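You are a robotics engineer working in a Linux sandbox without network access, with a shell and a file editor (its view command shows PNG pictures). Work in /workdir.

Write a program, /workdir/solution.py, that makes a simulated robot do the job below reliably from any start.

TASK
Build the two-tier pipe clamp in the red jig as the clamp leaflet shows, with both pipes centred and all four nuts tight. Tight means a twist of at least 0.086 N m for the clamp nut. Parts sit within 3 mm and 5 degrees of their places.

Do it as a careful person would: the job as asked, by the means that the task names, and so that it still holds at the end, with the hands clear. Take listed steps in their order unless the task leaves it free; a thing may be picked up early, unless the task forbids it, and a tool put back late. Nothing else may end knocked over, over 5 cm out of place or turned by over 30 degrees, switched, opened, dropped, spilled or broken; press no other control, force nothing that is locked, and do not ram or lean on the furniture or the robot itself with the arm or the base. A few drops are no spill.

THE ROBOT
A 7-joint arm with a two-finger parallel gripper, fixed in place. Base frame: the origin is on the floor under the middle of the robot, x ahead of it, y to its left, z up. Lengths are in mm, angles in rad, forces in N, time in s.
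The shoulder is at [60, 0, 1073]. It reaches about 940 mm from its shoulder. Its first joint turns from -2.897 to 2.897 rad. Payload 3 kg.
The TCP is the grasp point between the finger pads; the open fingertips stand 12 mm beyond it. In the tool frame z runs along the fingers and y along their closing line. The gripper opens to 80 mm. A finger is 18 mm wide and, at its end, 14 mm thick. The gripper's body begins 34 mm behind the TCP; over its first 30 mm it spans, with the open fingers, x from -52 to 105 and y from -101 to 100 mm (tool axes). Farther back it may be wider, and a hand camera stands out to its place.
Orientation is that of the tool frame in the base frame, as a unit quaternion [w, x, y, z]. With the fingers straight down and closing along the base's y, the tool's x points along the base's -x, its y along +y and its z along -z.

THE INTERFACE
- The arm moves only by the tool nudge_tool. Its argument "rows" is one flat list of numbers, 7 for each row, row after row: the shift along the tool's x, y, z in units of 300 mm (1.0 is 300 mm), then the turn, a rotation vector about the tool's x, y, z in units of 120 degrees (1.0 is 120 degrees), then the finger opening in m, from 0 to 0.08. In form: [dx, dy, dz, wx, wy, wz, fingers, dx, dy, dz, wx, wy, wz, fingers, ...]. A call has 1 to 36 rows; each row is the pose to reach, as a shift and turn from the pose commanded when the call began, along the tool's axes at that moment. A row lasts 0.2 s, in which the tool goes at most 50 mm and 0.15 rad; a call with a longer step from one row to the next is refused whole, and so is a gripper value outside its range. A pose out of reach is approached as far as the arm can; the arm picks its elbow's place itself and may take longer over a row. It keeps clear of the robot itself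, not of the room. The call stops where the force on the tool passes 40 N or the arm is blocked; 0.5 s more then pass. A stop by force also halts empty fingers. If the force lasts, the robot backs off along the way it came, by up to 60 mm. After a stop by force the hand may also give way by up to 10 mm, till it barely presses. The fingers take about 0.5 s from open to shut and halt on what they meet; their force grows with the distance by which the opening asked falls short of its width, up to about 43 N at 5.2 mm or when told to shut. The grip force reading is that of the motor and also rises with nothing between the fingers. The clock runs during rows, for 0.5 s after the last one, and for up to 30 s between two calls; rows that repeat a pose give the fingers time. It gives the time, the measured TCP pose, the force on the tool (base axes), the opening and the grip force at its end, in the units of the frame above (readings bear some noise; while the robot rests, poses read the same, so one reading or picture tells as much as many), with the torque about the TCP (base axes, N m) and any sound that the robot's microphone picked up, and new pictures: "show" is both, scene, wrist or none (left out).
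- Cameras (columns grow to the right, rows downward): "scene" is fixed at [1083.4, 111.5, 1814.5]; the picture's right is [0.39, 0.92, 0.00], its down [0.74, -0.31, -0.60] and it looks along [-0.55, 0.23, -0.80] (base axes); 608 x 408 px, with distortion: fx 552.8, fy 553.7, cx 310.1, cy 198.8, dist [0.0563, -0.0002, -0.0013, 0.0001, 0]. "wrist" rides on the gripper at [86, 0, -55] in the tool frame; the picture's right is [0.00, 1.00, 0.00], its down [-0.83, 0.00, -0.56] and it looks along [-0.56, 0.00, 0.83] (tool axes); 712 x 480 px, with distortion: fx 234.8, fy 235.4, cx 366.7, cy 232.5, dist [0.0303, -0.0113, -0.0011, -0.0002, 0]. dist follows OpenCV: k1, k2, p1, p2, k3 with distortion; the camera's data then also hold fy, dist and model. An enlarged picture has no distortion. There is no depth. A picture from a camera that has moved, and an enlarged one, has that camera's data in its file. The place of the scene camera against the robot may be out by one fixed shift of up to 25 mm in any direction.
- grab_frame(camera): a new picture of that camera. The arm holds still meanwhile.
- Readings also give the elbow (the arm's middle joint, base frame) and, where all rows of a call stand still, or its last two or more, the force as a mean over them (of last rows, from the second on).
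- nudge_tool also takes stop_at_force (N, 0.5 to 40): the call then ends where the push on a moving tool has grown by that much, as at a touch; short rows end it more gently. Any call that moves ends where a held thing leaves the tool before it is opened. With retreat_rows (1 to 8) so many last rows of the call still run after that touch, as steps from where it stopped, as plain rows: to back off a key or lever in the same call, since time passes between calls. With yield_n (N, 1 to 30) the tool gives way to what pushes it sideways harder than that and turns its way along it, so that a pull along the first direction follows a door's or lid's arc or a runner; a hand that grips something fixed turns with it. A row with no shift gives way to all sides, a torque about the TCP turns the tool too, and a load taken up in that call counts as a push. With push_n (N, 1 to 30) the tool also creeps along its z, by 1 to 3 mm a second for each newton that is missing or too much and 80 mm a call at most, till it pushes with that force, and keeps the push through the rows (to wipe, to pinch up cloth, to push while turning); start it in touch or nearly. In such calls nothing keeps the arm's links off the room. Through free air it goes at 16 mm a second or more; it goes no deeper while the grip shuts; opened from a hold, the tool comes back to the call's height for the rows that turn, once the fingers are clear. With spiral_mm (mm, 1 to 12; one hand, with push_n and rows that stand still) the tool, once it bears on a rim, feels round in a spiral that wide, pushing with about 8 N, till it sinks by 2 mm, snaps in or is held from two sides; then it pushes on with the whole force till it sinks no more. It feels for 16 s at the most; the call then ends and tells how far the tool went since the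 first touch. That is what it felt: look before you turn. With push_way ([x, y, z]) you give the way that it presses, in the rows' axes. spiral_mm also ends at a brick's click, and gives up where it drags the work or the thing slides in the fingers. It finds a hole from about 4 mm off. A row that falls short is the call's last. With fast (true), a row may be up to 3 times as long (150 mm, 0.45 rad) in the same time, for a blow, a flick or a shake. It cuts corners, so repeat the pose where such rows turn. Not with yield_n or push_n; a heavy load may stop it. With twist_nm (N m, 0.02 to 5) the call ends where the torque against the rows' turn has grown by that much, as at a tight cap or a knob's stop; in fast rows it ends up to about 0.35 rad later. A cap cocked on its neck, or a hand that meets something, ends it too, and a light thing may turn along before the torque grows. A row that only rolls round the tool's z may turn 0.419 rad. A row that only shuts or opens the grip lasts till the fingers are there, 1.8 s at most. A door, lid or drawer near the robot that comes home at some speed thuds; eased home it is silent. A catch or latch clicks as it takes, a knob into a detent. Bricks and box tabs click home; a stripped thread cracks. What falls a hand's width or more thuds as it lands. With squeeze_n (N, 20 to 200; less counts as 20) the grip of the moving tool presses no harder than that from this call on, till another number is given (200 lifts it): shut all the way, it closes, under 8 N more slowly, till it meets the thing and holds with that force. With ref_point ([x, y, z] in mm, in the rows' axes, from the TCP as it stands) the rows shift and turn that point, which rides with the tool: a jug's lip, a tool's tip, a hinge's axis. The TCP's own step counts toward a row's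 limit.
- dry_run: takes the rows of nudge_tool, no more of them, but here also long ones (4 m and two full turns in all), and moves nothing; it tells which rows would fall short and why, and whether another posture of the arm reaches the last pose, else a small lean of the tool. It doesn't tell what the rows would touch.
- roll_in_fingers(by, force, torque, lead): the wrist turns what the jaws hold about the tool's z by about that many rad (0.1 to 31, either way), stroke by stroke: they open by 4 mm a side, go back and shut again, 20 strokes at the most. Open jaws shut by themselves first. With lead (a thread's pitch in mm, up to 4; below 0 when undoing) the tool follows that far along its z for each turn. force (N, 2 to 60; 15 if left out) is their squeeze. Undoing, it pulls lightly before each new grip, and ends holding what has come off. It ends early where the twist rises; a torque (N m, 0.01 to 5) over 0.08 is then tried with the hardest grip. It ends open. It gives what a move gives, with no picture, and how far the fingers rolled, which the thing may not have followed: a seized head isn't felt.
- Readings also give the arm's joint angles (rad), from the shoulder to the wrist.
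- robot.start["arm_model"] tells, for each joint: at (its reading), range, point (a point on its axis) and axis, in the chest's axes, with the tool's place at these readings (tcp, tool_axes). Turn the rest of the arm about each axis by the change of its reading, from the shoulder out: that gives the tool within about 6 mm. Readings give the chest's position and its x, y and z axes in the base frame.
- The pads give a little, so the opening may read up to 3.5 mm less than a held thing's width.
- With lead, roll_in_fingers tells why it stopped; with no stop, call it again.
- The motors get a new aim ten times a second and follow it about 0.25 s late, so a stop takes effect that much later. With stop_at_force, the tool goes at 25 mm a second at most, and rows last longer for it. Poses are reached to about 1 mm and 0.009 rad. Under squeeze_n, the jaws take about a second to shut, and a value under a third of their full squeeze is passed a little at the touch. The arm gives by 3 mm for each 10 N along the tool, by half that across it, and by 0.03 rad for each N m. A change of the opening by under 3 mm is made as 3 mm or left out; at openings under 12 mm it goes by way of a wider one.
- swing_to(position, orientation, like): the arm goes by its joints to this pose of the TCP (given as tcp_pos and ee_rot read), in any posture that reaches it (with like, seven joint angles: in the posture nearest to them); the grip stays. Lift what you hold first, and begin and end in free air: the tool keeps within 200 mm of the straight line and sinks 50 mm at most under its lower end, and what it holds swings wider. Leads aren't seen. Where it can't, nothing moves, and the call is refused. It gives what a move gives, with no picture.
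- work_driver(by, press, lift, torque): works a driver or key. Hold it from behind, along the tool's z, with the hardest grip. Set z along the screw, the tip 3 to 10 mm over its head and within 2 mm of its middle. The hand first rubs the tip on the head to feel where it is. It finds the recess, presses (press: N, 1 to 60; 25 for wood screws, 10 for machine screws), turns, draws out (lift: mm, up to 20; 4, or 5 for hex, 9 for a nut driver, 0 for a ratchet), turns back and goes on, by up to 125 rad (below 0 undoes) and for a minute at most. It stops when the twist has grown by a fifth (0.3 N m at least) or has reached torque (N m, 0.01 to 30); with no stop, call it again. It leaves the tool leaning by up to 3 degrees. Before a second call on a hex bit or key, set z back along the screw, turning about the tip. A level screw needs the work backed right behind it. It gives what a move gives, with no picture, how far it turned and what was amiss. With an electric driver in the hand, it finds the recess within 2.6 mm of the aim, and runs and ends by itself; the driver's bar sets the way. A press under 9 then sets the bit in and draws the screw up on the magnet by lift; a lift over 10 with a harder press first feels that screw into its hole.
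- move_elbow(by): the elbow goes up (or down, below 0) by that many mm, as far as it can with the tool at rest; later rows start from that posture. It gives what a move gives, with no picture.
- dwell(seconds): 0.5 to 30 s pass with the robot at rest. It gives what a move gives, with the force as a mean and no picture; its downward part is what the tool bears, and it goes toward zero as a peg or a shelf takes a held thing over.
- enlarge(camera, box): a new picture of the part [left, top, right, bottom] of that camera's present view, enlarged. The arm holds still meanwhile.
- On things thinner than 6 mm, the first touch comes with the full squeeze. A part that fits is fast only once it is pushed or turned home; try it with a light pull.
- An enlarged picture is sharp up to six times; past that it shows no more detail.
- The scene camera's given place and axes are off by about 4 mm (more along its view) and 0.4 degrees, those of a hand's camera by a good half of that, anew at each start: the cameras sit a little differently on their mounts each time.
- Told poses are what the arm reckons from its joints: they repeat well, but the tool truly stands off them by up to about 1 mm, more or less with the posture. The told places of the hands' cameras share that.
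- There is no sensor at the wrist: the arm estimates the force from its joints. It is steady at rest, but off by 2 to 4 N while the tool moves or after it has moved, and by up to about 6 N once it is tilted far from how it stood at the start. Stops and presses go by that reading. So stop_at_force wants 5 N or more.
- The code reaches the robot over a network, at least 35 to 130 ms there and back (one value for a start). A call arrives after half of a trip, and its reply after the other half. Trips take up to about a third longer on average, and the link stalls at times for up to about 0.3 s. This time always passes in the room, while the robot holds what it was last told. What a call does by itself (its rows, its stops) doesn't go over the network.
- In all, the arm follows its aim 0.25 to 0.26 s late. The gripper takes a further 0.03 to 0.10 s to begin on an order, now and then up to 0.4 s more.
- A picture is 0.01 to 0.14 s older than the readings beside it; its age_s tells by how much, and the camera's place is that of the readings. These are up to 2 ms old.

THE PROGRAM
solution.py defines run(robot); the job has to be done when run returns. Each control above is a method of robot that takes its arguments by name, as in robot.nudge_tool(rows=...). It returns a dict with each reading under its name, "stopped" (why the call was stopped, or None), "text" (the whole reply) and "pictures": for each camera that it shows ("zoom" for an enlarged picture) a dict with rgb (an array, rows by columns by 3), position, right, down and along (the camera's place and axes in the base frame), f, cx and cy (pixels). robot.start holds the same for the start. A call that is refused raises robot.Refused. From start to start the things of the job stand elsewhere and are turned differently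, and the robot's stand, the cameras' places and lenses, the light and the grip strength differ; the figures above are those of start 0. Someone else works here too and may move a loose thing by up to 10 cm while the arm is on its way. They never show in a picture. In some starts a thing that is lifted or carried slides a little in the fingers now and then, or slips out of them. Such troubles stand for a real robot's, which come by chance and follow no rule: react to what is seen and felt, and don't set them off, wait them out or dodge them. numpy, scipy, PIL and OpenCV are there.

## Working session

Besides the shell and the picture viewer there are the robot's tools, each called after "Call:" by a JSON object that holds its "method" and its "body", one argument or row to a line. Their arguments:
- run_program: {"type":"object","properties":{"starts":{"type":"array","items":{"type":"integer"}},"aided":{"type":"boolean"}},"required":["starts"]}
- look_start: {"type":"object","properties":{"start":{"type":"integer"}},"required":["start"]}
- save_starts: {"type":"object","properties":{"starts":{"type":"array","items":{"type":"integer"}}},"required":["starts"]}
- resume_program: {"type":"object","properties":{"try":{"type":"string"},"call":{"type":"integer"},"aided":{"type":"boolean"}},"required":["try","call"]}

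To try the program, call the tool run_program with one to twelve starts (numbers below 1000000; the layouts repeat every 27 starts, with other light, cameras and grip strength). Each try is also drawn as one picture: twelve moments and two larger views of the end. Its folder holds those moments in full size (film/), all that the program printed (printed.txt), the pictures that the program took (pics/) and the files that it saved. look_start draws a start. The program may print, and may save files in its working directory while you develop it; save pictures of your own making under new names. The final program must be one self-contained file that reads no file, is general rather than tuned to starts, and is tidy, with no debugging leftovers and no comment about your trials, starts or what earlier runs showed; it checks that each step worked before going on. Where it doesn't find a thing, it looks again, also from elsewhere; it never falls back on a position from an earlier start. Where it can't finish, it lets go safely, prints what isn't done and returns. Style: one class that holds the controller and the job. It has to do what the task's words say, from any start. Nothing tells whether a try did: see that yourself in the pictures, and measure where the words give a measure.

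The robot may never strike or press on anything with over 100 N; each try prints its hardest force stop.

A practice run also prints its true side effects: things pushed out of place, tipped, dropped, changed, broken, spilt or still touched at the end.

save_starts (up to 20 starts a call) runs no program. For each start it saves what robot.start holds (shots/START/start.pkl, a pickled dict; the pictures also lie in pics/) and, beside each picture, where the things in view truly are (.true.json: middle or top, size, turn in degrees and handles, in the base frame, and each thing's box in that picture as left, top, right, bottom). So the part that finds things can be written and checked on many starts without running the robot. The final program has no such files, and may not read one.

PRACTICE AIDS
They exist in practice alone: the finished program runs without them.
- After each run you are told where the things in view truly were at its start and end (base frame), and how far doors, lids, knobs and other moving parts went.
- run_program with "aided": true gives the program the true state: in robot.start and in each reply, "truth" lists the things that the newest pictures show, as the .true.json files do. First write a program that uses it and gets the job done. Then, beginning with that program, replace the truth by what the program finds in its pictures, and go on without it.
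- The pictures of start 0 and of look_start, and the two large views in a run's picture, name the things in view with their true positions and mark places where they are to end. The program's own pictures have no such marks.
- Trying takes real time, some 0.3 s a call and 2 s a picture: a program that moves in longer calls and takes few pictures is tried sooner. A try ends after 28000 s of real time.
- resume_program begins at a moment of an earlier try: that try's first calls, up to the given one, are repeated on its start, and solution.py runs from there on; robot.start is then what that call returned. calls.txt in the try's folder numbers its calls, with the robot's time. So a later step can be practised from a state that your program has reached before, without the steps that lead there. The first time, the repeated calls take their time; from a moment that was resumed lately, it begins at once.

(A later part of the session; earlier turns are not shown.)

```bash
cd /workdir && wc -l src/*.py && cat src/f_job.py
```

```text
   83 src/a_geometry.py
  143 src/b_shapes.py
  199 src/c_vision.py
  222 src/d_search.py
  161 src/e_hand.py
  796 src/f_job.py
 1604 total
class ClampBuilder:
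    """Drives the arm and does the job. A step that goes wrong raises RuntimeError and is tried anew."""

    def __init__(self, robot):
        self.robot = robot
        self.read(robot.start)
        self.aim, self.opening = self.tool, WIDE_OPEN
        self.shoulder = np.add(robot.start["chest position"], robot.start["arm_model"]["point"][0])
        self.wide = make_view(robot.start["pictures"]["wrist"])
        self.mount, self.correction = inverse(self.tool) @ self.wide.told, np.eye(4)
        self.jig = self.board = self.clamp = self.clutter = self.held = None
        self.loose, self.supports, self.built = [], [], []
        self.spoilt_grasps, self.unreachable, self.doubts = [], [], []

    # ------------------------------------------------------------ moving

    def read(self, reply):
        w, *xyz = reply["ee_rot"]
        self.reply, self.tool = reply, pose(reply["tcp_pos"], Rotation.from_quat([*xyz, w]).as_matrix())
        return reply["stopped"]

    def bearing(self, point):
        return np.arctan2(*(point - self.shoulder)[1::-1])

    def wrist_turn(self, tool):
        """How far the last joint stands from its middle, roughly."""
        return wrap(yaw_of(tool[:3, :3] @ DOWN) - self.bearing(tool[:3, 3]) - np.pi / 4)

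    def wrist_pose(self, position, wrist_turn, lean=(0, 0, 0)):
        return hand_pose(position, wrist_turn + self.bearing(position) + np.pi / 4, lean)

    def strain(self, tool):
        """A cost that grows toward the limits of the arm, where it is OUT_OF_REACH."""
        x, y, z = local(tool, self.shoulder)
        stretch = np.hypot(z + WRIST_BACK, np.hypot(x, y) - WRIST_SIDE)
        wrist_out = norm((apply(tool, -WRIST_BACK * Z) - self.shoulder)[:2])
        spare = np.array([(718 - stretch) / 25, (2.7 - abs(self.wrist_turn(tool))) / 0.4, (wrist_out - 235) / 55])
        refusals = sum(np.exp(-norm(np.divide(apart(tool, other), (20, 0.12))) ** 2) for other in self.unreachable)
        return np.sum(2 * np.maximum(1 - spare, 0) + 100 * np.maximum(0.2 - spare, 0)) + OUT_OF_REACH * refusals

    def effort(self, tool):
        return self.strain(tool) + 0.3 * abs(self.wrist_turn(tool) - self.wrist_turn(self.aim))

    def between(self, a, b, step=45.0):
        """Poses along the straight way from a to b, with the wrist turning the way its range allows."""
        ends = [(tool[:3, 3], self.wrist_turn(tool), turn_vector(swing(Z, -tool[:3, 2]))) for tool in (a, b)]
        for rows in count(int(apart(a, b)[0] / step) + 1):
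            path = [self.wrist_pose(*(p + (q - p) * row / rows for p, q in zip(*ends))) for row in range(rows + 1)]
            if all(apart(*pair)[1] < 0.147 for pair in zip(path, path[1:])):
                return path[1:]

    def path_through(self, stops, step=45.0):
        legs = [(a, b) for a, b in zip((self.aim, *stops), stops) if not np.allclose(a, b)]
        return [tool for leg in legs for tool in self.between(*leg, step)] or [self.aim]

    def rows(self, path):
        """The poses as rows for the robot; a turn is counted on past a half turn."""
        rows, turned = [], np.zeros(3)
        for step in inverse(self.aim) @ np.array(path):
            short = turn_vector(step[:3, :3])
            ways = np.array([short, short - 2 * np.pi * unit(short)])
            turned = ways[norm(ways - turned).argmin()]
            rows += np.r_[step[:3, 3] / 300, turned / np.radians(120), self.opening / 1000].tolist()
        return rows

    def can_follow(self, *stops):
        path = self.path_through(stops)
        return "fall short" not in self.robot.dry_run(rows=self.rows(path[::-1 - len(path) // 36][::-1]))["text"]

    def send(self, path, **options):
        """Runs along the poses; tells why it stopped early, if it did."""
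        for first in range(0, len(path), 20):
            stretch = path[first:first + 20]
            stopped = self.read(self.robot.nudge_tool(rows=self.rows(stretch), **options))
            if stopped or "push_n" in options or np.any(apart(self.tool, stretch[-1]) > np.array((5, 0.05))):
                self.aim = self.tool
                return stopped or "the arm fell short"
            self.aim = stretch[-1]
        return None

    def move(self, *stops):
        stopped = self.send(self.path_through(stops))
        if stopped:
            raise RuntimeError(stopped)

    def move_exactly(self, target):
        self.move(target)
        for _ in range(3):
            if np.all(apart(self.tool, target) < np.array((0.4, 0.006))):
                break
            self.move(target @ inverse(self.tool) @ self.aim)

    def feel_way(self, target, force=8.0):
        """Moves gently till the target or a touch; tells by how much the hand stayed short."""
        self.send(self.between(self.aim, target, 5.0), stop_at_force=force)
        return max(local(self.tool, target[:3, 3])[2], 0.0)

    def set_fingers(self, opening, **options):
        self.opening = opening
        self.send([self.aim], **options)

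    def arm_points(self, tool, *openings):
        """Points on the hand, with the fingers at these openings, and under the end of the forearm."""
        back = apply(tool, -WRIST_BACK * Z)
        axis = unit(np.cross(tool[:3, 2], self.shoulder - back))
        wrist = back + WRIST_SIDE * np.cross(axis, tool[:3, 2])
        bulges = [0, 70 * axis, -70 * axis, 70 * unit(self.shoulder - wrist)]
        return np.vstack([apply(tool, hand_shape(round(opening)).points) for opening in openings]
                         + [wrist + bulge + WRIST_UNDERSIDE for bulge in bulges])

    def outline(self, tool):
        """Points on the arm and on what it holds."""
        if self.held is None:
            return self.arm_points(tool, self.opening)
        load = apply(tool @ self.held.frame, self.held.shape.edges[:, :3])
        return np.vstack([self.arm_points(tool, self.held.width), load])

    def raised(self, tool):
        """The pose, lifted till the hand and its load pass over everything on the board, and kept within reach."""
        top = max(corners(thing.shape, thing.frame)[:, 2].max() for thing in self.things())
        tool = shifted(tool, Z * max(top + 18 - self.outline(tool)[:, 2].min(), 0))
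        inward = turn(Z * self.bearing(tool[:3, 3])) @ -X
        return min((shifted(tool, inward * back) for back in range(0, 60, 5)), key=lambda at: self.strain(at) > EASY)

    def routes(self, target):
        """Ways up and across to above the target; those on which the hand turns with the most room come first."""
        if self.board is None:
            return [[]]
        up, over = self.raised(self.aim), self.raised(target)
        middle = np.r_[self.board.frame[:2, 3], max(up[2, 3], over[2, 3])]
        routes = [[up, over]] + [[up, *(self.raised(self.carried(end, place)) for end in (up, over)), over]
                                 for place in (up[:3, 3], over[:3, 3], middle)]

        def risk(route):
            path = [tool for leg in zip(route, route[1:]) for tool in self.between(*leg)[::2]]
            return max(self.intrusion(self.outline(tool)) + self.strain(tool) for tool in path) // 5

        return sorted(routes, key=risk)

    def travel(self, target, *onward):
        """Goes to the target if the arm can get there, and from there to the onward poses; tells whether it did."""
        route = next((route for route in self.routes(target) if self.can_follow(*route, target, *onward)), None)
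        if route is None:
            self.unreachable.append(onward[0] if onward else target)
        elif self.intrusion(self.outline(target)) == 0:
            self.move(*route, target)
        else:
            self.move(*route)
            if self.feel_way(target, 10.0) > 4:
                raise RuntimeError("the hand met something beside the board")
        return route is not None

    def retreat(self):
        """Lifts the hand, toward one side if the arm cannot go straight up."""
        ways = [self.raised(shifted(self.aim, (x, y, 0))) for x, y in product((0, 50, -50), repeat=2)]
        self.send(self.path_through([next(filter(self.can_follow, ways), ways[0])], 20))

    def carried(self, tool, position):
        """The same pose of the wrist at another place."""
        return pose(position, turn(Z * (self.bearing(position) - self.bearing(tool[:3, 3]))) @ tool[:3, :3])

    # ------------------------------------------------------------ keeping clear

    def assembly(self):
        return [self.jig] + [thing_at(step.shape, self.clamp @ step.frame) for step in self.built]

    def things(self):
        return [self.board] + self.assembly() + self.loose + self.supports

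    def ground(self, point):
        """The height of the board or the bench under a point."""
        on_board = np.all(np.abs(local(self.board.frame, point)[:2]) < BOARD.half[:2])
        return self.board.frame[2, 3] + BOARD.half[2] * (1 if on_board else -1)

    def intrusion(self, points):
        """How deep the points reach into the space that unknown things may fill."""
        if self.clutter is None:
            return 0.0
        within = local(self.board.frame, points)
        cells = np.clip((within[:, :2] + MAP_HALF) / CELL, 0, np.array(self.clutter.shape[::-1]) - 1).astype(int)
        heights = self.clutter[cells[:, 1], cells[:, 0]]
        return np.max((heights + 5 - within[:, 2] - BOARD.half[2]) * (heights > 0), initial=0.0)

    def crowding(self, points, things):
        """A cost that grows as the points near things, and steeply where they reach into one."""
        near = np.append(gaps(points, things), min(points[:, 2].min() - self.board.frame[2, 3] + BOARD.half[2], 8))
        intrusion = self.intrusion(points)
        return (np.sum(3 / np.maximum(near, 0.5) - 3 / 8 + 10 * np.maximum(0.5 - near, 0))
                + intrusion * (0.2 + intrusion / 150))

    # ------------------------------------------------------------ looking

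    def look(self, points, screens=()):
        """An enlarged picture of the hand camera that takes in the points."""
        self.wide.camera, size = self.tool @ self.mount @ self.correction, self.wide.size
        pixels = np.clip(project(self.wide, points), 0, size)
        low, high = pixels.min(axis=0), pixels.max(axis=0)
        span = size * np.clip(max((high - low) / size), 1 / 6, 1)
        corner = np.clip((low + high - span) / 2, 0, size - span)
        reply = self.robot.enlarge(camera="wrist", box=np.r_[corner, corner + span].astype(int).tolist())
        view = make_view(reply["pictures"]["zoom"], self.correction)
        view.screens = [*hand_screens(self.tool, self.reply["finger_gap"]), *screens]
        return view

    def look_at(self, shape, frame, margin=8.0, screens=()):
        return self.look(corners(shape, frame, margin), screens)

    def view_from_above(self, point, distance=300.0, headings=np.arange(12) * np.pi / 6):
        """Brings the camera as squarely over a point as the arm and the surroundings allow."""
        outward, options = turn(Z * self.bearing(point)) @ X, []
        for heading, lean, slant in product(headings, np.arange(-1, 5) * 0.2, (0, 0.15, 0.3, -0.15, -0.3)):
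            rotation = hand_pose(point, heading, np.cross(outward, Z) * lean)[:3, :3]
            sight, rotation = unit(rotation[:, 2] + slant * outward), rotation @ turn(Y * 0.22)
            tool = pose(point - distance * sight - rotation @ self.mount[:3, 3], rotation)
            if -0.32 < sight @ rotation[:, 0] < -0.12 and self.strain(tool) < EASY:
                cost = 10 * np.arccos(-sight[2]) + self.effort(tool) + 0.1 * self.intrusion(self.outline(tool))
                options.append((cost, tool))
        if not any(self.travel(tool) for _, tool in sorted(options, key=itemgetter(0))[:12]):
            raise RuntimeError("no view of that place is within reach")

    def calibrate_camera(self):
        """Learns how the camera sits on the hand from where it sees the fingers."""
        self.set_fingers(WIDE_OPEN)
        for _ in range(4):
            view = self.look(apply(self.tool, CORNERS * (14, 62, 16)))
            view.screens = []
            guesses = [self.tool @ pose(shift) for shift in product((0, -4, 4), (0, -3, 3), (0, -4, 4, -8, 8))]
            seen, match = best_fit(view, finger_marks(), guesses, slack=(5, 5, 5, 0.002, 0.002, 0.002))
            if match > 0.6:
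                self.correction = inverse(view.told) @ self.tool @ inverse(seen) @ view.camera
                return
            self.move(self.wrist_pose(self.aim[:3, 3] + 10 * Z, wrap(self.wrist_turn(self.aim) + 0.8, 4.0)))
        raise RuntimeError("the hand camera does not show the fingers")

    def find_jig(self):
        """Follows up red patches in both cameras, from one place of the hand after another."""
        home = self.aim
        for swung in (0, 0.6, -0.6, 1.2, -1.2):
            self.move(self.carried(home, self.shoulder + turn(Z * swung) @ (home[:3, 3] - self.shoulder)))
            for camera, correction in (("scene", np.eye(4)), ("wrist", self.correction)):
                view = make_view(self.robot.grab_frame(camera=camera)["pictures"][camera], correction)
                for patch in red_patches(view)[:2]:
                    with suppress(RuntimeError):
                        if norm((patch[:3, 3] - self.shoulder)[:2]) < 850 and self.confirm_jig(patch, home[2, 3]):
                            return
        raise RuntimeError("the red jig is not to be seen")

    def confirm_jig(self, patch, least_height):
        across = yaw_of(patch) + np.array((1, -1)) * np.pi / 2
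        self.view_from_above(patch[:3, 3], max(least_height + 90 - patch[2, 3], 380), across)
        whole = make_view(self.robot.grab_frame(camera="wrist")["pictures"]["wrist"], self.correction)
        for rough in red_patches(whole)[:2]:
            view = self.look_at(JIG, rough, 25)
            guesses = [shifted(rough, (rough[:3, 3] - view.camera[:3, 3]) * share) for share in np.arange(-3, 4) * 0.04]
            frame, match = best_fit(view, JIG, guesses, slack=LEVEL, reaches=(6, 4, 3, 2, 1.2, 0.7, 0.5))
            board, board_match = board_around(whole, frame)
            if match > FAIR_FIT and board_match > 0.35:
                self.jig, self.board = thing_at(JIG, frame), thing_at(BOARD, board)
                if local(board, self.shoulder)[1] > 0:
                    self.board.frame = board @ pose(rotation=turn(Z * np.pi))
                return True
        return False

    def missing(self, shape, match=0.0):
        needed = sum(step.shape is shape for step in STEPS[len(self.built):])
        return needed - sum(thing.shape is shape and thing.match > match for thing in self.loose)

    def rivals(self, shape, frame):
        """The known things that take up the room which a part in this pose would need."""
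< truncated lines 278-518 >
...aximum(shape.half.max() + 25 - room, 0) + norm(spots - self.aim[:3, 3]) / 300
                 + 0.1 * np.maximum(190 - norm(spots - self.jig.frame[:3, 3]), 0)
                 + 0.05 * np.maximum(np.abs(norm((spots - self.shoulder)[:, :2]) - 550) - 170, 0))
        return sorted(zip(costs, spots), key=itemgetter(0))[:120]

    def plan_setting_down(self, step):
        """The pose of the hand that lays the held part on a free spot, as nearly the right way up as it can.
        For want of room the part goes back to where it was taken."""
        shape, grip, things = self.held.shape, self.held.frame, self.things()
        best = Record(cost=IMPOSSIBLE, tool=self.held.taken_at)
        for spot_cost, spot in self.free_spots(shape):
            for yaw in np.arange(12) * np.pi / 6 + yaw_of(self.board.frame):
                flat = turn(Z * yaw) @ step.frame[:3, :3]
                righting = turn_vector(swing(flat @ grip[2, :3], -Z))
                for tilt in np.unique(np.maximum(norm(righting) - np.arange(8) * 0.13, 0)):
                    tool = pose(spot, turn(unit(righting) * tilt) @ flat) @ inverse(grip)
                    tool = shifted(tool, Z * (spot[2] + 1 - self.outline(tool)[:, 2].min()))
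                    quarter_turns_left, drop = (tilt > 0.8) + 1.0 * (tilt > 1.9), underside(shape, tool @ grip) - spot[2]
                    cost = spot_cost + 10 * tilt + 20 * quarter_turns_left + drop + self.effort(tool)
                    if cost > best.cost:
                        continue
                    footprint = hull(shape, tool @ grip) * (1, 1, 0) + Z * (spot[2] + 4)
                    on_board = np.all(np.abs(local(self.board.frame, footprint)[:, :2]) < BOARD.half[:2] - 8)
                    if on_board and gaps(footprint, things[1:]).min() > 5.5:
                        cost += self.crowding(self.arm_points(tool, self.held.width + RELEASE), things)
                        best = min(best, Record(cost=cost, tool=tool), key=attrgetter("cost"))
            if best.cost < spot_cost + 5:
                break
        return best.tool

    # ------------------------------------------------------------ handling

    def choose(self, step):
        """The part that suits the step best."""
        def cost(part):
            wrong_way = part.shape.sided and part.frame[2, 2] * step.frame[2, 2] < 0.5
            return wrong_way * (10 - 3 * part.frame[2, 2] * step.frame[2, 2]) + apart(part.frame, self.clamp)[0] / 300

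        if self.missing(step.shape) > 0:
            self.search(step.shape)
        parts = [part for part in self.loose if part.shape is step.shape]
        if not parts:
            raise RuntimeError(f"no {step.shape.name} is to be found")
        return min(parts, key=cost)

    def check_place(self, part):
        self.forget(part)
        view = self.look_at(part.shape, part.frame, 16, self.assembly() + self.loose)
        frame, match = self.locate(view, part.shape, part.frame)
        if match < (POOR_FIT if part.shape.long and apart(frame, part.frame)[0] < 4 else FAIR_FIT):
            self.doubt(part)
            raise RuntimeError(f"the {part.shape.name} was no longer where it had been seen")
        part.frame, part.match = frame, match
        self.loose.append(part)

    def approach(self, part, step):
        """Looks at a part from close by till the hand is ready over it; gives the grasp."""
        looks = 0
        for _ in range(12):
            grasp = self.plan_grasp(part, step)
            ready, onward = grasp.tool @ pose(Z * -STAND_OFF), (grasp.tool, self.raised(grasp.tool))
            if looks and np.all(apart(self.aim, ready) < np.array((16, 0.25))) and self.can_follow(*onward):
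                return grasp
            self.move(self.raised(self.aim))
            self.opening = grasp.opening
            self.spoilt_grasps.append(grasp.tool)
            if self.travel(ready, *onward):
                looks += 1
                if looks > 3:
                    return grasp
                self.check_place(part)
            self.spoilt_grasps.pop()
        raise RuntimeError(f"the arm cannot reach the {part.shape.name}")

    def take(self, part, step):
        grasp = self.approach(part, step)
        self.opening = grasp.opening
        self.spoilt_grasps.append(grasp.tool)
        self.move_exactly(grasp.tool @ pose(Z * -min(part.shape.half[2] + 10, 22)))
        if self.feel_way(grasp.tool @ inverse(self.tool) @ self.aim) > 2.5:
            self.move(grasp.tool @ pose(Z * -STAND_OFF))
            raise RuntimeError(f"the hand met something on its way to the {part.shape.name}")
        self.set_fingers(0.0)
        if not -4 < self.reply["finger_gap"] - grasp.width < 2 + 20 * norm(np.cross(grasp.tool[:3, 1], grasp.across)):
            self.set_fingers(grasp.opening)
            raise RuntimeError(f"the fingers missed the {part.shape.name}")
        self.spoilt_grasps.pop()
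        self.forget(part)
        grasp.tool = self.tool
        self.held = Record(shape=part.shape, frame=held_pose(grasp, part.frame), width=grasp.width, taken_at=self.tool)
        self.move(shifted(self.aim, 12 * Z), self.raised(shifted(self.aim, 12 * Z)))

    def let_go(self):
        """Opens the fingers just clear of the held part; tells where it was."""
        frame = self.tool @ self.held.frame
        self.set_fingers(min(self.held.width + RELEASE, WIDE_OPEN))
        self.held = None
        return frame

    def set_down(self, step):
        """Lays the held part on a free spot, from where it can be taken in a better way."""
        for _ in range(10):
            target = self.plan_setting_down(step)
            if self.travel(shifted(target, 12 * Z), target, self.raised(target)):
                break
        else:
            raise RuntimeError(f"the arm reaches no place to lay the {step.shape.name} down")
        self.feel_way(target, 6.0)
        frame = levelled(upright(step.shape, self.let_go()))
        drop = gaps(hull(step.shape, frame), self.things(), underside(step.shape, frame) - self.ground(frame[:3, 3])).min()
        self.loose.append(thing_at(step.shape, shifted(frame, -drop * Z)))

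    def hover(self, step):
        """Holds the part right over its place, measuring both; gives the plan, or None if the grip will not do."""
        top, measured = STUD_PLATE.half[2] if self.built else JIG.half[2] - IN_JIG[2, 3], False
        for _ in range(6):
            plan = self.plan_fitting(step, self.held.frame, self.held.width)
            if plan is None:
                return None
            seated = self.clamp @ plan.place @ inverse(self.held.frame)
            target = shifted(seated, Z * (top + 20 - underside(step.shape, step.frame)))
            if measured and np.all(apart(self.tool, target) < np.array((5, 0.06))):
                return plan
            measured = self.travel(target, seated, target)
            if measured and not self.measure_load():
                return None
            if measured and not self.measure_clamp() and not self.find_clamp():
                self.set_down(step)
                self.find_clamp()
                raise RuntimeError("the jig was no longer where it had been seen")
        return None

    def lower(self, step, plan):
        """Lowers the held part to where it is let go, feeling for the way in if it lands on a rim."""
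        shape, entry = step.shape, entry_height(step)
        seated = self.clamp @ plan.place @ inverse(self.held.frame)
        self.move_exactly(shifted(seated, Z * (entry + 4)))
        target = shifted(seated, Z * (entry - 2 if shape is NUT else plan.fall))
        short = self.feel_way(target @ inverse(self.tool) @ self.aim, 6.0 if shape is NUT else 8.0)
        if short > (1.5 if shape is STUD_PLATE else 2.5) and not shape.round and shape is not NUT and not self.is_empty():
            if self.tool[2, 3] - seated[2, 3] > entry - 3 or shape is STUD_PLATE:
                self.send([self.aim] * 2, push_n=8, spiral_mm=3, push_way=(-self.aim[2, :3]).tolist())
            if shape is not STUD_PLATE:
                self.feel_way(shifted(self.aim, Z * min(target[2, 3] - self.tool[2, 3], 0)), 12.0)
        highest = entry + 1.5 if shape is NUT else entry - 5 if goes_on_studs(shape) else 3.5
        if self.is_empty() or self.tool[2, 3] - seated[2, 3] > highest:
            raise RuntimeError(f"the {shape.name} did not go in")

    def seating(self, step):
        """Looks how a part sits: its offset along the clamp, or None if it is not in its place.
        If it is seen close to its place, it then counts as a loose part again."""
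        shape = step.shape
        self.move(self.raised(shifted(self.aim, 30 * Z)))
        for again in (False, True):
            if shape.round:
                across = yaw_of(self.clamp) + np.array((1, -1)) * np.pi / 2
                self.view_from_above(apply(self.clamp, step.frame[:3, 3]), 220 if again else 180, across + 0.4 * again)
            elif again:
                self.view_from_above(self.clamp[:3, 3], 200, yaw_of(self.aim[:3, :3] @ DOWN) + np.arange(1.5, 5, 0.5))
            if not self.measure_clamp(thing_at(shape, self.clamp @ step.frame)):
                continue
            seat = self.clamp @ step.frame
            view = self.look_at(shape, seat, 12, self.assembly())
            guesses = [shifted(seat, Z * rise) for rise in range(5, 30, 5)]
            slides = [seat @ pose(X * x) for x in range(-12, 13, 3)]
            frame, match = best_fit(view, shape, slides, slack=STANDING) if shape.round else fit(view, shape, seat)
            if match < FAIR_FIT:
                frame, match = refit(view, shape, frame, guesses + slides)
            frame = upright(shape, frame)
            offset, slack = local(seat, frame[:3, 3]), (14 if shape.round else 2, 2, 2)
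            if match > POOR_FIT and np.all(np.abs(offset) < slack) and apart(frame, seat)[1] < 0.05:
                return offset[0]
            if again and match > FAIR_FIT and not self.explained(shape, frame):
                self.loose.append(thing_at(shape, frame))
        return None

    def release(self, step):
        """Lets the part go and tells whether it sits in its place; a pipe is slid along its grooves till centred."""
        hold = self.tool
        self.let_go()
        opening = self.opening
        for tolerance in (0.8, 1.0, 1.5, 2.0):
            offset = self.seating(step)
            if offset is None or not step.shape.round or abs(offset) < tolerance:
                return offset is not None
            if not self.travel(shifted(hold, 25 * Z), hold) or self.feel_way(hold) > 2.5:
                break
            self.set_fingers(0.0)
            self.move_exactly(shifted(self.tool, -offset * self.clamp[:3, 0]))
            self.set_fingers(opening)
        return False

    def roll(self, angle, **options):
        """Turns the nut in strokes; tells whether the twist rose to the torque asked for."""
        stopped = self.read(self.robot.roll_in_fingers(by=angle, lead=np.sign(angle) * THREAD_PITCH, **options))
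        self.aim, self.opening = self.tool, self.reply["finger_gap"]
        return bool(stopped) and "torque" in stopped

    def screw_down(self, step):
        """Runs the nut down till it is seen on its plate and twice takes the full torque; else takes it off again."""
        seat, tightenings, jams = apply(self.clamp, step.frame[:3, 3]), 0, 0
        for _ in range(9):
            tight = self.roll(5 * np.pi, torque=NUT_TORQUE)
            nut = self.tool @ self.held.frame
            view = self.look_at(NUT, nut, 10)
            guesses = [shifted(nut, Z * rise) for rise in (0, -2, 2, 4)]
            seen, match = best_fit(view, NUT, guesses, slack=(0.3, 0.3, 10, 0.01, 0.01, 0.3), reaches=fit_reaches(NUT))
            height = (seen if match > POOR_FIT else nut)[2, 3]
            down = height < seat[2] + 1.5
            tightenings, jams = (tightenings + down, jams + (not down)) if tight else (0, 0)
            if match < POOR_FIT or tightenings == 2:
                self.set_fingers(0.0)
                if self.reply["finger_gap"] < 14:
                    self.let_go()
                    raise RuntimeError("the nut has fallen off its stud")
                self.set_fingers(self.held.width + RELEASE)
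            if tightenings == 2:
                self.held = None
                return
            if jams == 3:
                break
            self.move(shifted(self.aim, Z * (max(height, seat[2]) + 10.3 - self.tool[2, 3])))
        for _ in range(3):
            self.roll(-5 * np.pi, torque=2 * NUT_TORQUE)
            if self.opening < 20:
                self.opening = 0.0
                break
        raise RuntimeError("the nut did not run down its stud")

    # ------------------------------------------------------------ the job

    def try_step(self, step):
        if self.held is not None and self.is_empty():
            over_its_place = norm((self.let_go() - self.clamp @ step.frame)[:2, 3]) < 10
            if over_its_place and not step.shape.round and step.shape is not NUT and self.seating(step) is not None:
                return
        if self.held is None:
            self.take(self.choose(step), step)
            self.measure_load()
        plan = self.hover(step)
        if plan is None:
            self.set_down(step)
            raise RuntimeError(f"the {step.shape.name} could not be fitted as it was held")
        self.lower(step, plan)
        if step.shape is NUT:
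            self.screw_down(step)
            return
        if not self.release(step):
            raise RuntimeError(f"the {step.shape.name} does not sit in its place")

    def do_step(self, step):
        self.spoilt_grasps = []
        for tries_left in reversed(range(12)):
            try:
                self.try_step(step)
                self.built.append(step)
                return
            except (RuntimeError, self.robot.Refused):
                if not tries_left:
                    raise
            self.retreat()

    def withdraw(self):
        """Lays down what is still held and takes the hand clear."""
        if self.held is not None:
            self.set_down(STEPS[len(self.built)])
        if self.board is not None:
            self.move(self.raised(self.aim), self.raised(shifted(self.raised(self.aim), 80 * Z)))

    def build(self):
        try:
            self.calibrate_camera()
            self.find_jig()
            self.place_clamp(self.jig.frame @ IN_JIG)
            self.survey()
            for step in STEPS:
                self.do_step(step)
        except (RuntimeError, self.robot.Refused) as trouble:
            print(f"Stopped: {trouble}. Not fitted: {', '.join(step.shape.name for step in STEPS[len(self.built):])}.")
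        try:
            self.withdraw()
        except (RuntimeError, self.robot.Refused) as trouble:
            print(f"The hand is not clear: {trouble}.")


def run(robot):
    ClampBuilder(robot).build()
```

```bash
cd /workdir && cat src/e_hand.py
```

```text
# ---------------------------------------------------------------- the hand

DOWN = np.diag([-1.0, 1, -1])
WIDE_OPEN, RELEASE, STAND_OFF = 80.0, 10, 45.0
EASY, OUT_OF_REACH, IMPOSSIBLE = 5, 22, 90
HAND_BODY = [((-21, -102, -48), (21, 102, -33)), ((-26, -102, -76), (26, 102, -48)),
             ((-32, -102, -112), (32, 102, -72)), ((-53, -17, -88), (-26, 17, -44)),
             ((67, -23, -92), (119, 23, -41)), ((25, -8, -100), (80, 8, -61)), ((-56, -56, -190), (56, 56, -110))]
PALM = block_shape("palm", (22, 102, 22))
WRIST_BACK, WRIST_SIDE = 207, 88
WRIST_UNDERSIDE = np.vstack([arc(Z * -64 * np.cos(angle), 64 * np.sin(angle), samples=int(32 * np.sin(angle)) + 1)
                             for angle in np.linspace(0, np.pi / 2, 9)])[:, :3]


def hand_pose(position, heading, lean=(0, 0, 0)):
    return pose(position, turn(lean) @ turn(Z * heading) @ DOWN)


def box_surface(low, high, step):
    """Points on the sides and the front of a box."""
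    axes = [np.linspace(a, b, int((b - a) / step) + 2) for a, b in zip(low, high)]
    points = np.stack(np.meshgrid(*axes), axis=-1).reshape(-1, 3)
    return points[np.any((points == low) & (Z == 0) | (points == high), axis=1)]


@lru_cache(maxsize=None)
def hand_shape(opening):
    """The hand as points on its surface, to keep it clear, and its fingers as a solid that hides things."""
    inner = opening / 2
    finger = [((-8.5, inner, 9), (8.5, inner + 13.5, 12)), ((-9, inner, -6), (9, inner + 14, 9.5)),
              ((-10, inner + 8, -16), (10, inner + 21, -6)), ((-11, inner + 13, -34), (11, inner + 28, -16))]
    side = np.vstack([box_surface(*box, 3.5) for box in finger])
    body = [box_surface(low, high, 7 if high[2] > -65 else 14) for low, high in HAND_BODY]

    def distance(points):
        return np.min([box_distance(quarter(points), np.add(a, b) / 2, np.subtract(b, a) / 2 + 1) for a, b in finger],
                      axis=0)

    return Record(half=np.array([12, inner + 29, 35]), distance=distance,
                  points=np.vstack([side, side * (1, -1, 1)] + body))


def hand_screens(tool, opening):
    """The fingers and the palm, as far as they hide things from the hand camera."""
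    return [thing_at(hand_shape(round(opening)), tool), thing_at(PALM, tool @ pose(Z * -54))]


def finger_marks():
    """The edges of the wide open fingers that face the hand camera."""
    ends = [((8.5, 49.5, -4.5), (8.5, 49.5, 9.5)), ((8.5, 54.35, -4.5), (8.5, 54.35, 9.5)),
            ((8.5, 42, 10), (8.5, 54, 10)), ((-8.5, 41.6, -5.4), (-8.5, 47.6, -5.4)),
            ((8, 48.05, -5.4), (-8, 48.05, -5.4))]
    edges = np.vstack([line(a, b, 0.6) for a, b in ends])
    return Record(edges=np.vstack([edges, edges * (1, -1, 1, 1, -1, 1)]), rods=[],
                  distance=lambda points: np.ones(points.shape[:-1]))


def thing_at(shape, frame, match=1.0):
    return Record(shape=shape, frame=frame, match=match)


def corners(shape, frame, margin=0.0):
    return apply(frame, CORNERS * (shape.half + margin))


def underside(shape, frame):
    return apply(frame, shape.edges[:, :3])[:, 2].min()


def hull(shape, frame):
    """Points all over the box round a part."""
    points = box_surface(-shape.half, shape.half, 9)
    return apply(frame, np.vstack([points, -points[points[:, 2] == shape.half[2]]]))


def gaps(points, things, enough=8.0):
    """How near the points come to each of the things, as far as that is less than enough."""
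    extents = [np.abs(thing.frame[:3, :3]) @ thing.shape.half + enough for thing in things]
    result = np.full(len(things), enough)
    for k in sorted(range(len(things)), key=lambda k: -things[k].frame[2, 3] - extents[k][2]):
        points = points[points[:, 2] < things[k].frame[2, 3] + extents[k][2]]
        near = points[np.all(np.abs(points - things[k].frame[:3, 3]) < extents[k], axis=1)]
        if len(near):
            result[k] = min(things[k].shape.distance(local(things[k].frame, near)).min(), enough)
    return result


def grasps(shape, frame, up):
    """Ways to take a part. across: its closing line; square: the way that meets its top squarely."""
    for point, closing, width, cost in shape.grips:
        point, across = apply(frame, point), frame[:3, :3] @ closing
        plumb = unit(across * across[2] - Z)
        square = unit(np.cross(across, frame[:3, 0])) if shape.round else -frame[:3, :3] @ up
        square = -square if shape.round and square[2] > 0 else square
        inward = square if square[2] < -0.6 and abs(square @ across) < 0.1 else plumb
        ways = [turn(across * pitch) @ plumb for pitch in np.linspace(-0.8, 0.8, 9)]
        for way, side, depth in product([inward] + [way for way in ways if way @ inward < 0.998], (1, -1),
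                                        (4, 6, 8.5, 10.5)):
            if way[2] < -0.6 and abs(across[2]) < 0.75:
                tool = pose(point - inward * depth, np.column_stack([np.cross(side * across, way), side * across, way]))
                yield Record(tool=tool, point=point, across=across, square=square, width=width, drawback=cost,
                             opening=min(width + RELEASE, WIDE_OPEN))


def varied(grasp, change):
    """The grasp, shifted along the pads and turned about the point that it holds."""
    rotation = grasp.tool[:3, :3] @ turn(change[2:] / 20)
    offset = local(grasp.tool, grasp.point) + (change[0], 0, change[1])
    return altered(grasp, tool=pose(grasp.point - rotation @ offset, rotation))


def held_pose(grasp, frame):
    """How a part sits in the fingers once they have squared and centred it."""
    grip, point = inverse(grasp.tool) @ frame, local(grasp.tool, grasp.point)
    across = grasp.across @ grasp.tool[:3, :3]
    return pose(point * (1, 0, 1), swing(across * np.sign(across[1]), Y)) @ shifted(grip, -point)


def awkwardness(shape, grasp):
    """A cost that grows as the pads stand askew to the part, or hold it only by their rims."""
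    x, _, z = local(grasp.tool, grasp.point)
    _, closing, way = grasp.tool[:3, :3].T
    askew, lean, skew = np.arccos(np.clip([way @ grasp.square, -way[2], abs(closing @ grasp.across)], -1, 1))
    rim = max(abs(x) - 6, 0) + max(z - 7.5 - min(shape.half[2], 3.5) * (not shape.round), 0)
    return (grasp.drawback + askew * (3 + 2 * askew) + 2 * lean + skew * (1 + 2 * skew) * grasp.width
            + abs(np.hypot(x, z) - 6) / 4 + rim * (2 + rim))


# ---------------------------------------------------------------- the leaflet

def leaflet_steps():
    """The parts that go on the stud plate, in order, each with its place in the stud plate's frame."""
    steps, level = [], -43.0
    for shell, pipe, plate in ((GREEN, THICK_PIPE, SPACER), (BLACK, THIN_PIPE, COVER)):
        for shape, rotation in ((shell, np.eye(3)), (pipe, np.eye(3)), (shell, OVERTURNED), (plate, np.eye(3))):
            half = 0 if shape.round else shape.half[2]
            places = (0,) if shape.round else (STUD_X, -STUD_X)
            steps += [thing_at(shape, pose((x, 0, level + half), rotation)) for x in places]
            level += 2 * half
    return steps + [thing_at(NUT, pose((x, y, level + NUT.half[2]))) for x, y in STUDS]


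def goes_on_studs(shape):
    return not shape.long


def entry_height(step):
    """How far above its place a part first meets the studs, the jig's rim or its grooves."""
    return STUD_PLATE.half[2] - underside(step.shape, step.frame) if goes_on_studs(step.shape) else 12


STEPS = [thing_at(STUD_PLATE, np.eye(4))] + leaflet_steps()
KINDS = [STUD_PLATE, GREEN, BLACK, SPACER, COVER, THICK_PIPE, THIN_PIPE, NUT]
IN_JIG = pose(Z * 55)
# The blocks that some parts are laid out on or between: the offset along the part's x and the half sizes.
SUPPORTS = {SPACER.name: [(0, (6, 30, 8))], COVER.name: [(0, (6, 30, 8))],
            STUD_PLATE.name: [(x, (12, 28, 10)) for x in (45, -45)],
            **{pipe.name: [(x, (10, pipe.half[1] + 9, 8)) for x in (63, -63)] for pipe in (THICK_PIPE, THIN_PIPE)}}
THREAD_PITCH, NUT_TORQUE = 1.5, 0.18
```

```bash
cd /workdir && sed -n 276,520p src/f_job.py
```

```text
    def locate(self, view, shape, guess):
        """Fits a loose part. Nuts and pipes tell their distance poorly, so they are rather taken to touch the ground."""
        frame, match = settle(view, shape, guess)
        if shape.round:
            lying = [at_height(view, levelled(lie), self.ground(lie[:3, 3]) + shape.half[2]) for lie in (guess, frame)]
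            rest = best_fit(view, shape, [snap(view, shape, lie) for lie in lying], slack=STANDING)
            return max(rest, (frame, 0.75 * match), key=itemgetter(1))
        drop = min((underside(shape, frame) - self.ground(corner) for corner in corners(shape, frame)), key=abs)
        if shape is NUT and abs(drop) < 6.5:
            frame = at_height(view, frame, frame[2, 3] - drop)
        return frame, match

    def discover(self, view, shape, lie=np.eye(3), rise=0.0):
        """Adds the parts of one kind that a picture shows, each confirmed in a closer picture."""
        bench = self.board.frame[2, 3] - BOARD.half[2]
        for guess in outline_matches(view, shape, bench + 7 + rise, lie):
            if self.explained(shape, guess) or not looks_like(view, shape, guess):
                continue
            frame, match = settle(view, shape, guess)
            frame = at_height(view, frame, guess[2, 3])
            if match < (POOR_FIT if shape is NUT else 0.2) or self.explained(shape, frame):
                continue
            close = self.look_at(shape, frame, 14, self.assembly())
            frame, match = self.locate(close, shape, frame)
            whole = in_picture(close, project(close, apply(frame, shape.edges[:, :3]))).mean() > 0.9
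            rests = bench - 8 < underside(shape, frame) < self.ground(frame[:3, 3]) + 14 + 1.2 * rise
            needed = (FAIR_FIT + 0.08 * sum(norm(doubt - frame[:3, 3]) < 15 for doubt in self.doubts)
                      + self.intrusion(np.array([[*frame[:2, 3], bench]])) / 150)
            if match > needed and whole and rests and looks_like(close, shape, frame):
                if exposure(close, shape, frame) > 0.55 and not self.explained(shape, frame, match):
                    self.forget(*self.rivals(shape, frame))
                    self.loose.append(thing_at(shape, frame, match))

    def forget(self, *parts):
        self.loose = [thing for thing in self.loose if all(thing is not part for part in parts)]

    def doubt(self, part):
        """Forgets a part, and asks for better evidence before believing in one there again."""
        self.forget(part)
        self.doubts.append(part.frame[:3, 3])

    def picture_of_area(self, point):
        along = yaw_of(self.board.frame) + np.array((1, -1)) * np.pi / 2
        self.view_from_above(point, headings=along)
        return self.look(point + CORNERS * (165, 122, 0) @ self.board.frame[:3, :3].T, self.assembly())

    def tour(self, points):
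        """A picture of the area round each of the points that the camera can be brought over."""
        for point in points:
            with suppress(RuntimeError):
                yield point, self.picture_of_area(point)

    def areas(self, columns=(-290, 0, 290), rows=(115, -105)):
        return [apply(self.board.frame, (x, y, 0)) for turn_back, y in enumerate(rows)
                for x in columns[::-1 if turn_back % 2 else 1]]

    def survey(self):
        """Finds the parts, what they rest on, and what else stands around the board."""
        views = []
        for _, view in self.tour(self.areas()):
            views.append(view)
            for shape in KINDS:
                if self.missing(shape, 0.6) > 0 or shape is NUT:
                    self.discover(view, shape)
            for lie in (LEANING, ON_SIDE) * (self.missing(NUT, 0.5) > 0):
                self.discover(view, NUT, lie)
        for thing in sorted(self.loose, key=lambda thing: thing.match):
            if self.missing(thing.shape) < 0 and thing.match < GOOD_FIT:
                self.forget(thing)
        for thing in self.loose:
            around = thing.frame[:3, 3] + CORNERS * (70, 70, 0) @ self.board.frame[:3, :3].T
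            if not np.any([in_picture(view, project(view, around)) for view in views], axis=0).all():
                views += [view for _, view in self.tour([thing.frame[:3, 3]])]
        self.clutter = clutter_heights(views, self.board.frame, self.loose)
        self.note_supports()

    def note_supports(self):
        for thing in self.loose:
            base = pose((*thing.frame[:2, 3], self.ground(thing.frame[:3, 3])), turn(Z * yaw_of(thing.frame)))
            self.supports += [thing_at(block_shape("support", half), base @ pose(X * x))
                              for x, half in SUPPORTS.get(thing.shape.name, ())]

    def search(self, shape):
        """Looks for the missing parts of a kind: first under the hand, then everywhere, however they may lie."""
        self.move(self.raised(self.aim))
        self.set_fingers(WIDE_OPEN)
        lies = (np.eye(3), LEANING, ON_SIDE) if shape is NUT else (np.eye(3),) if shape.long else (np.eye(3), ON_SIDE)
        near = np.r_[self.aim[:2, 3], self.board.frame[2, 3]]
        places = [near] + sorted(self.areas(), key=lambda point: norm(point - near))
        places += [self.jig.frame[:3, 3]] + self.areas((-400, -140, 140, 400), (-150, 0, 170))
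        for point, view in self.tour(places):
            on_clamp = norm((point - self.jig.frame[:3, 3])[:2]) < 100
            for rise, lie in product((0, 20, 40, 60, 80, 105) if on_clamp else (0,), lies):
                self.discover(view, shape, lie, rise)
                if self.missing(shape) <= 0:
                    return

    def measure_clamp(self, *screens):
        """Measures the jig anew, or the stud plate once it is in; tells whether it is still where it was."""
        shape, frame = (STUD_PLATE, self.clamp) if self.built else (JIG, self.jig.frame)
        screens = [*screens, *self.load(), *(thing for thing in self.assembly() if thing.shape is not shape)]
        top = apply(frame, CORNERS * (60, 32, 14) + Z * 38) if self.built else corners(JIG, frame, 4)
        view = self.look(top, screens)
        guesses = [shifted(frame, (x, y, 0)) for x, y in product((-4, 0, 4), repeat=2)]
        found, match = refit(view, shape, frame, guesses, slack=STANDING)
        if match > POOR_FIT:
            self.place_clamp(found if self.built else found @ IN_JIG)
            step = self.jig.frame[2, 3] - JIG.half[2] - BOARD.half[2] - self.board.frame[2, 3]
            self.board.frame = shifted(self.board.frame, Z * np.clip(step, -1, 1) / 5)
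        return match > POOR_FIT

    def place_clamp(self, frame):
        self.clamp = levelled(frame)
        self.jig.frame = self.clamp @ inverse(IN_JIG)

    def load(self):
        return [] if self.held is None else [thing_at(self.held.shape, self.tool @ self.held.frame)]

    def find_clamp(self):
        """Finds the jig again, with what is built in it, after it has been moved."""
        before, ground = self.clamp, underside(JIG, self.jig.frame)
        for _, view in self.tour(apply(self.jig.frame, 80 * np.array([0 * X, Y, -Y, X, -X]))):
            view.screens = view.screens[:2] + self.load()
            guesses = [guess @ IN_JIG for guess in outline_matches(view, JIG, ground, most=3)]
            if self.built:
                guesses += outline_matches(view, STUD_TIPS, underside(STUD_PLATE, before), most=3)
            for guess in [before] + guesses:
                turned = wrap(yaw_of(guess) - yaw_of(before), np.pi)
                self.place_clamp(pose(guess[:3, 3], turn(Z * turned) @ before[:3, :3]))
                if self.measure_clamp():
                    return True
            self.place_clamp(before)
        return False

    def measure_load(self):
        """Measures how the held part sits in the fingers. A pipe is seen too much from its end to tell a short slide."""
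        held = self.held
        view = self.look_at(held.shape, self.tool @ held.frame, 10)
        view.camera, view.screens = inverse(self.tool) @ view.camera, hand_screens(np.eye(4), held.width)
        step = 2 if held.shape is NUT else 4
        slips = product((0, -step, step, -2 * step, 2 * step), (0, step, 2 * step), (0, -0.2, 0.2))
        guesses = [pose((x, 0, z), turn(Y * pitch)) @ held.frame for x, z, pitch in slips]
        frame, match = refit(view, held.shape, held.frame, guesses, slack=GRIPPED, reaches=fit_reaches(held.shape))
        lengthwise = local(frame, held.frame[:3, 3])[0]
        if held.shape.round and abs(lengthwise) < 5:
            frame = frame @ pose(X * lengthwise)
        if match > POOR_FIT:
            held.frame = upright(held.shape, frame, -Z)
        else:
            self.read(self.robot.dwell(seconds=2))
        if self.is_empty():
            raise RuntimeError(f"the {held.shape.name} has left the fingers")
        return match > POOR_FIT

    def is_empty(self):
        return self.reply["finger_gap"] < 3

    # ------------------------------------------------------------ planning

    def plan_fitting(self, step, grip, width, margin=0.7):
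        """The best way to put a part that is held like this in its place: its pose there, and how far above that
        it is let go. None if there is no way."""
        shape, options = step.shape, []
        grip = upright(shape, grip, -Z)
        if shape is NUT and (abs(grip[0, 3]) > 1.6 or -grip[2, 2] < np.cos(0.08) or not 8.5 < grip[2, 3] < 12
                             or width != 17):
            return None
        longest_fall = np.clip(entry_height(step) - 7, 0, 60) if goes_on_studs(shape) else 0
        for yaw in np.arange(0, 6.28, shape.period):
            place = step.frame @ pose(rotation=turn(Z * yaw))
            tool = self.clamp @ place @ inverse(grip)
            if self.strain(tool) > OUT_OF_REACH or tool[2, 2] > -0.8:
                continue
            if shape is NUT:
                options.append(Record(place=place, fall=0, cost=abs(self.wrist_turn(tool) - 1.2)))
                continue
            hand = self.arm_points(tool, width, width + RELEASE)
            things, fall = [self.board] + self.assembly(), None
            for lift in np.linspace(longest_fall, 0, int(longest_fall / 2) + 1):
                if gaps(hand + Z * lift, things, margin + 1).min() < margin:
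                    break
                fall = lift
            if fall is not None:
                faces_out = tool[:3, 0] @ (tool[:3, 3] - self.clamp[:3, 3]) > 25
                options.append(Record(place=place, fall=fall, cost=fall / 15 + self.effort(tool) + 0.5 * faces_out))
        return min(options, key=attrgetter("cost"), default=None)

    def handling(self, shape, grasp):
        """The cost of a grasp, leaving the surroundings aside."""
        spoilt = sum(np.all(apart(grasp.tool, tool) < np.array((8, 0.15))) for tool in self.spoilt_grasps)
        turned = apart(grasp.tool, self.aim)[1] > 0.18
        return awkwardness(shape, grasp) + self.effort(grasp.tool) + 0.7 * turned + 8 * spoilt

    def plan_grasp(self, part, step):
        """The best grasp; one that lets the part go straight to its place is much preferred."""
        things = [thing for thing in self.things()
                  if thing.shape.long or apart(thing.frame, part.frame)[0] < 200]
        fittings, best, tried = {}, Record(cost=np.inf), []

        def cost(grasp):
            hand, way = self.arm_points(grasp.tool, grasp.opening), grasp.tool[:3, 2]
            swept = np.vstack([hand, hand - 12 * way, hand - STAND_OFF * way, hand + 30 * Z])
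            return self.handling(part.shape, grasp) + self.crowding(swept, things)

        def better(grasp):
            grasp.cost = grasp.own_cost = cost(grasp)
            if grasp.cost < best.cost:
                grip = held_pose(grasp, part.frame)
                key = grasp.width, *np.round(grip[:3, 2:], 2).ravel()
                if key not in fittings:
                    fittings[key] = self.plan_fitting(step, grip, grasp.width, margin=3)
                grasp.cost += (16 if part.shape.long else 8) * (fittings[key] is None)
            return min(best, grasp, key=attrgetter("cost"))

        options = grasps(part.shape, part.frame, step.frame[2, :3] if part.shape.sided else Z)
        for least, grasp in sorted(((self.handling(part.shape, option), option) for option in options), key=itemgetter(0)):
            if least < best.cost:
                best, tried = better(grasp), tried + [grasp]
        if best.own_cost > 2 * EASY:
            kinds = {grasp.tool[:3, 1].tobytes(): grasp for grasp in sorted(tried, key=lambda option: -option.own_cost)}
            for grasp in sorted(kinds.values(), key=attrgetter("own_cost"))[:8]:
                change = optimize.fmin(lambda change, start=grasp: cost(varied(start, change)), np.zeros(5), maxfun=250,
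                                       initial_simplex=2 * np.eye(6, 5), disp=False)
                best = better(varied(grasp, change))
        if best.cost > IMPOSSIBLE:
            self.doubt(part)
            raise RuntimeError(f"the hand cannot get at the {part.shape.name}")
        return best

    def free_spots(self, shape):
        """The roomiest spots on the board, each with a cost."""
        spots = apply(self.board.frame, level_grid((-266, -126), (267, 127), 14, BOARD.half[2]).reshape(-1, 3))
        room = np.min([thing.shape.distance(local(thing.frame, spots + 4 * Z)) for thing in self.things()[1:]], axis=0)
        costs = (0.2 * np.maximum(shape.half.max() + 25 - room, 0) + norm(spots - self.aim[:3, 3]) / 300
                 + 0.1 * np.maximum(190 - norm(spots - self.jig.frame[:3, 3]), 0)
                 + 0.05 * np.maximum(np.abs(norm((spots - self.shoulder)[:, :2]) - 550) - 170, 0))
        return sorted(zip(costs, spots), key=itemgetter(0))[:120]

    def plan_setting_down(self, step):
        """The pose of the hand that lays the held part on a free spot, as nearly the right way up as it can.
        For want of room the part goes back to where it was taken."""
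        shape, grip, things = self.held.shape, self.held.frame, self.things()
        best = Record(cost=IMPOSSIBLE, tool=self.held.taken_at)
        for spot_cost, spot in self.free_spots(shape):
```

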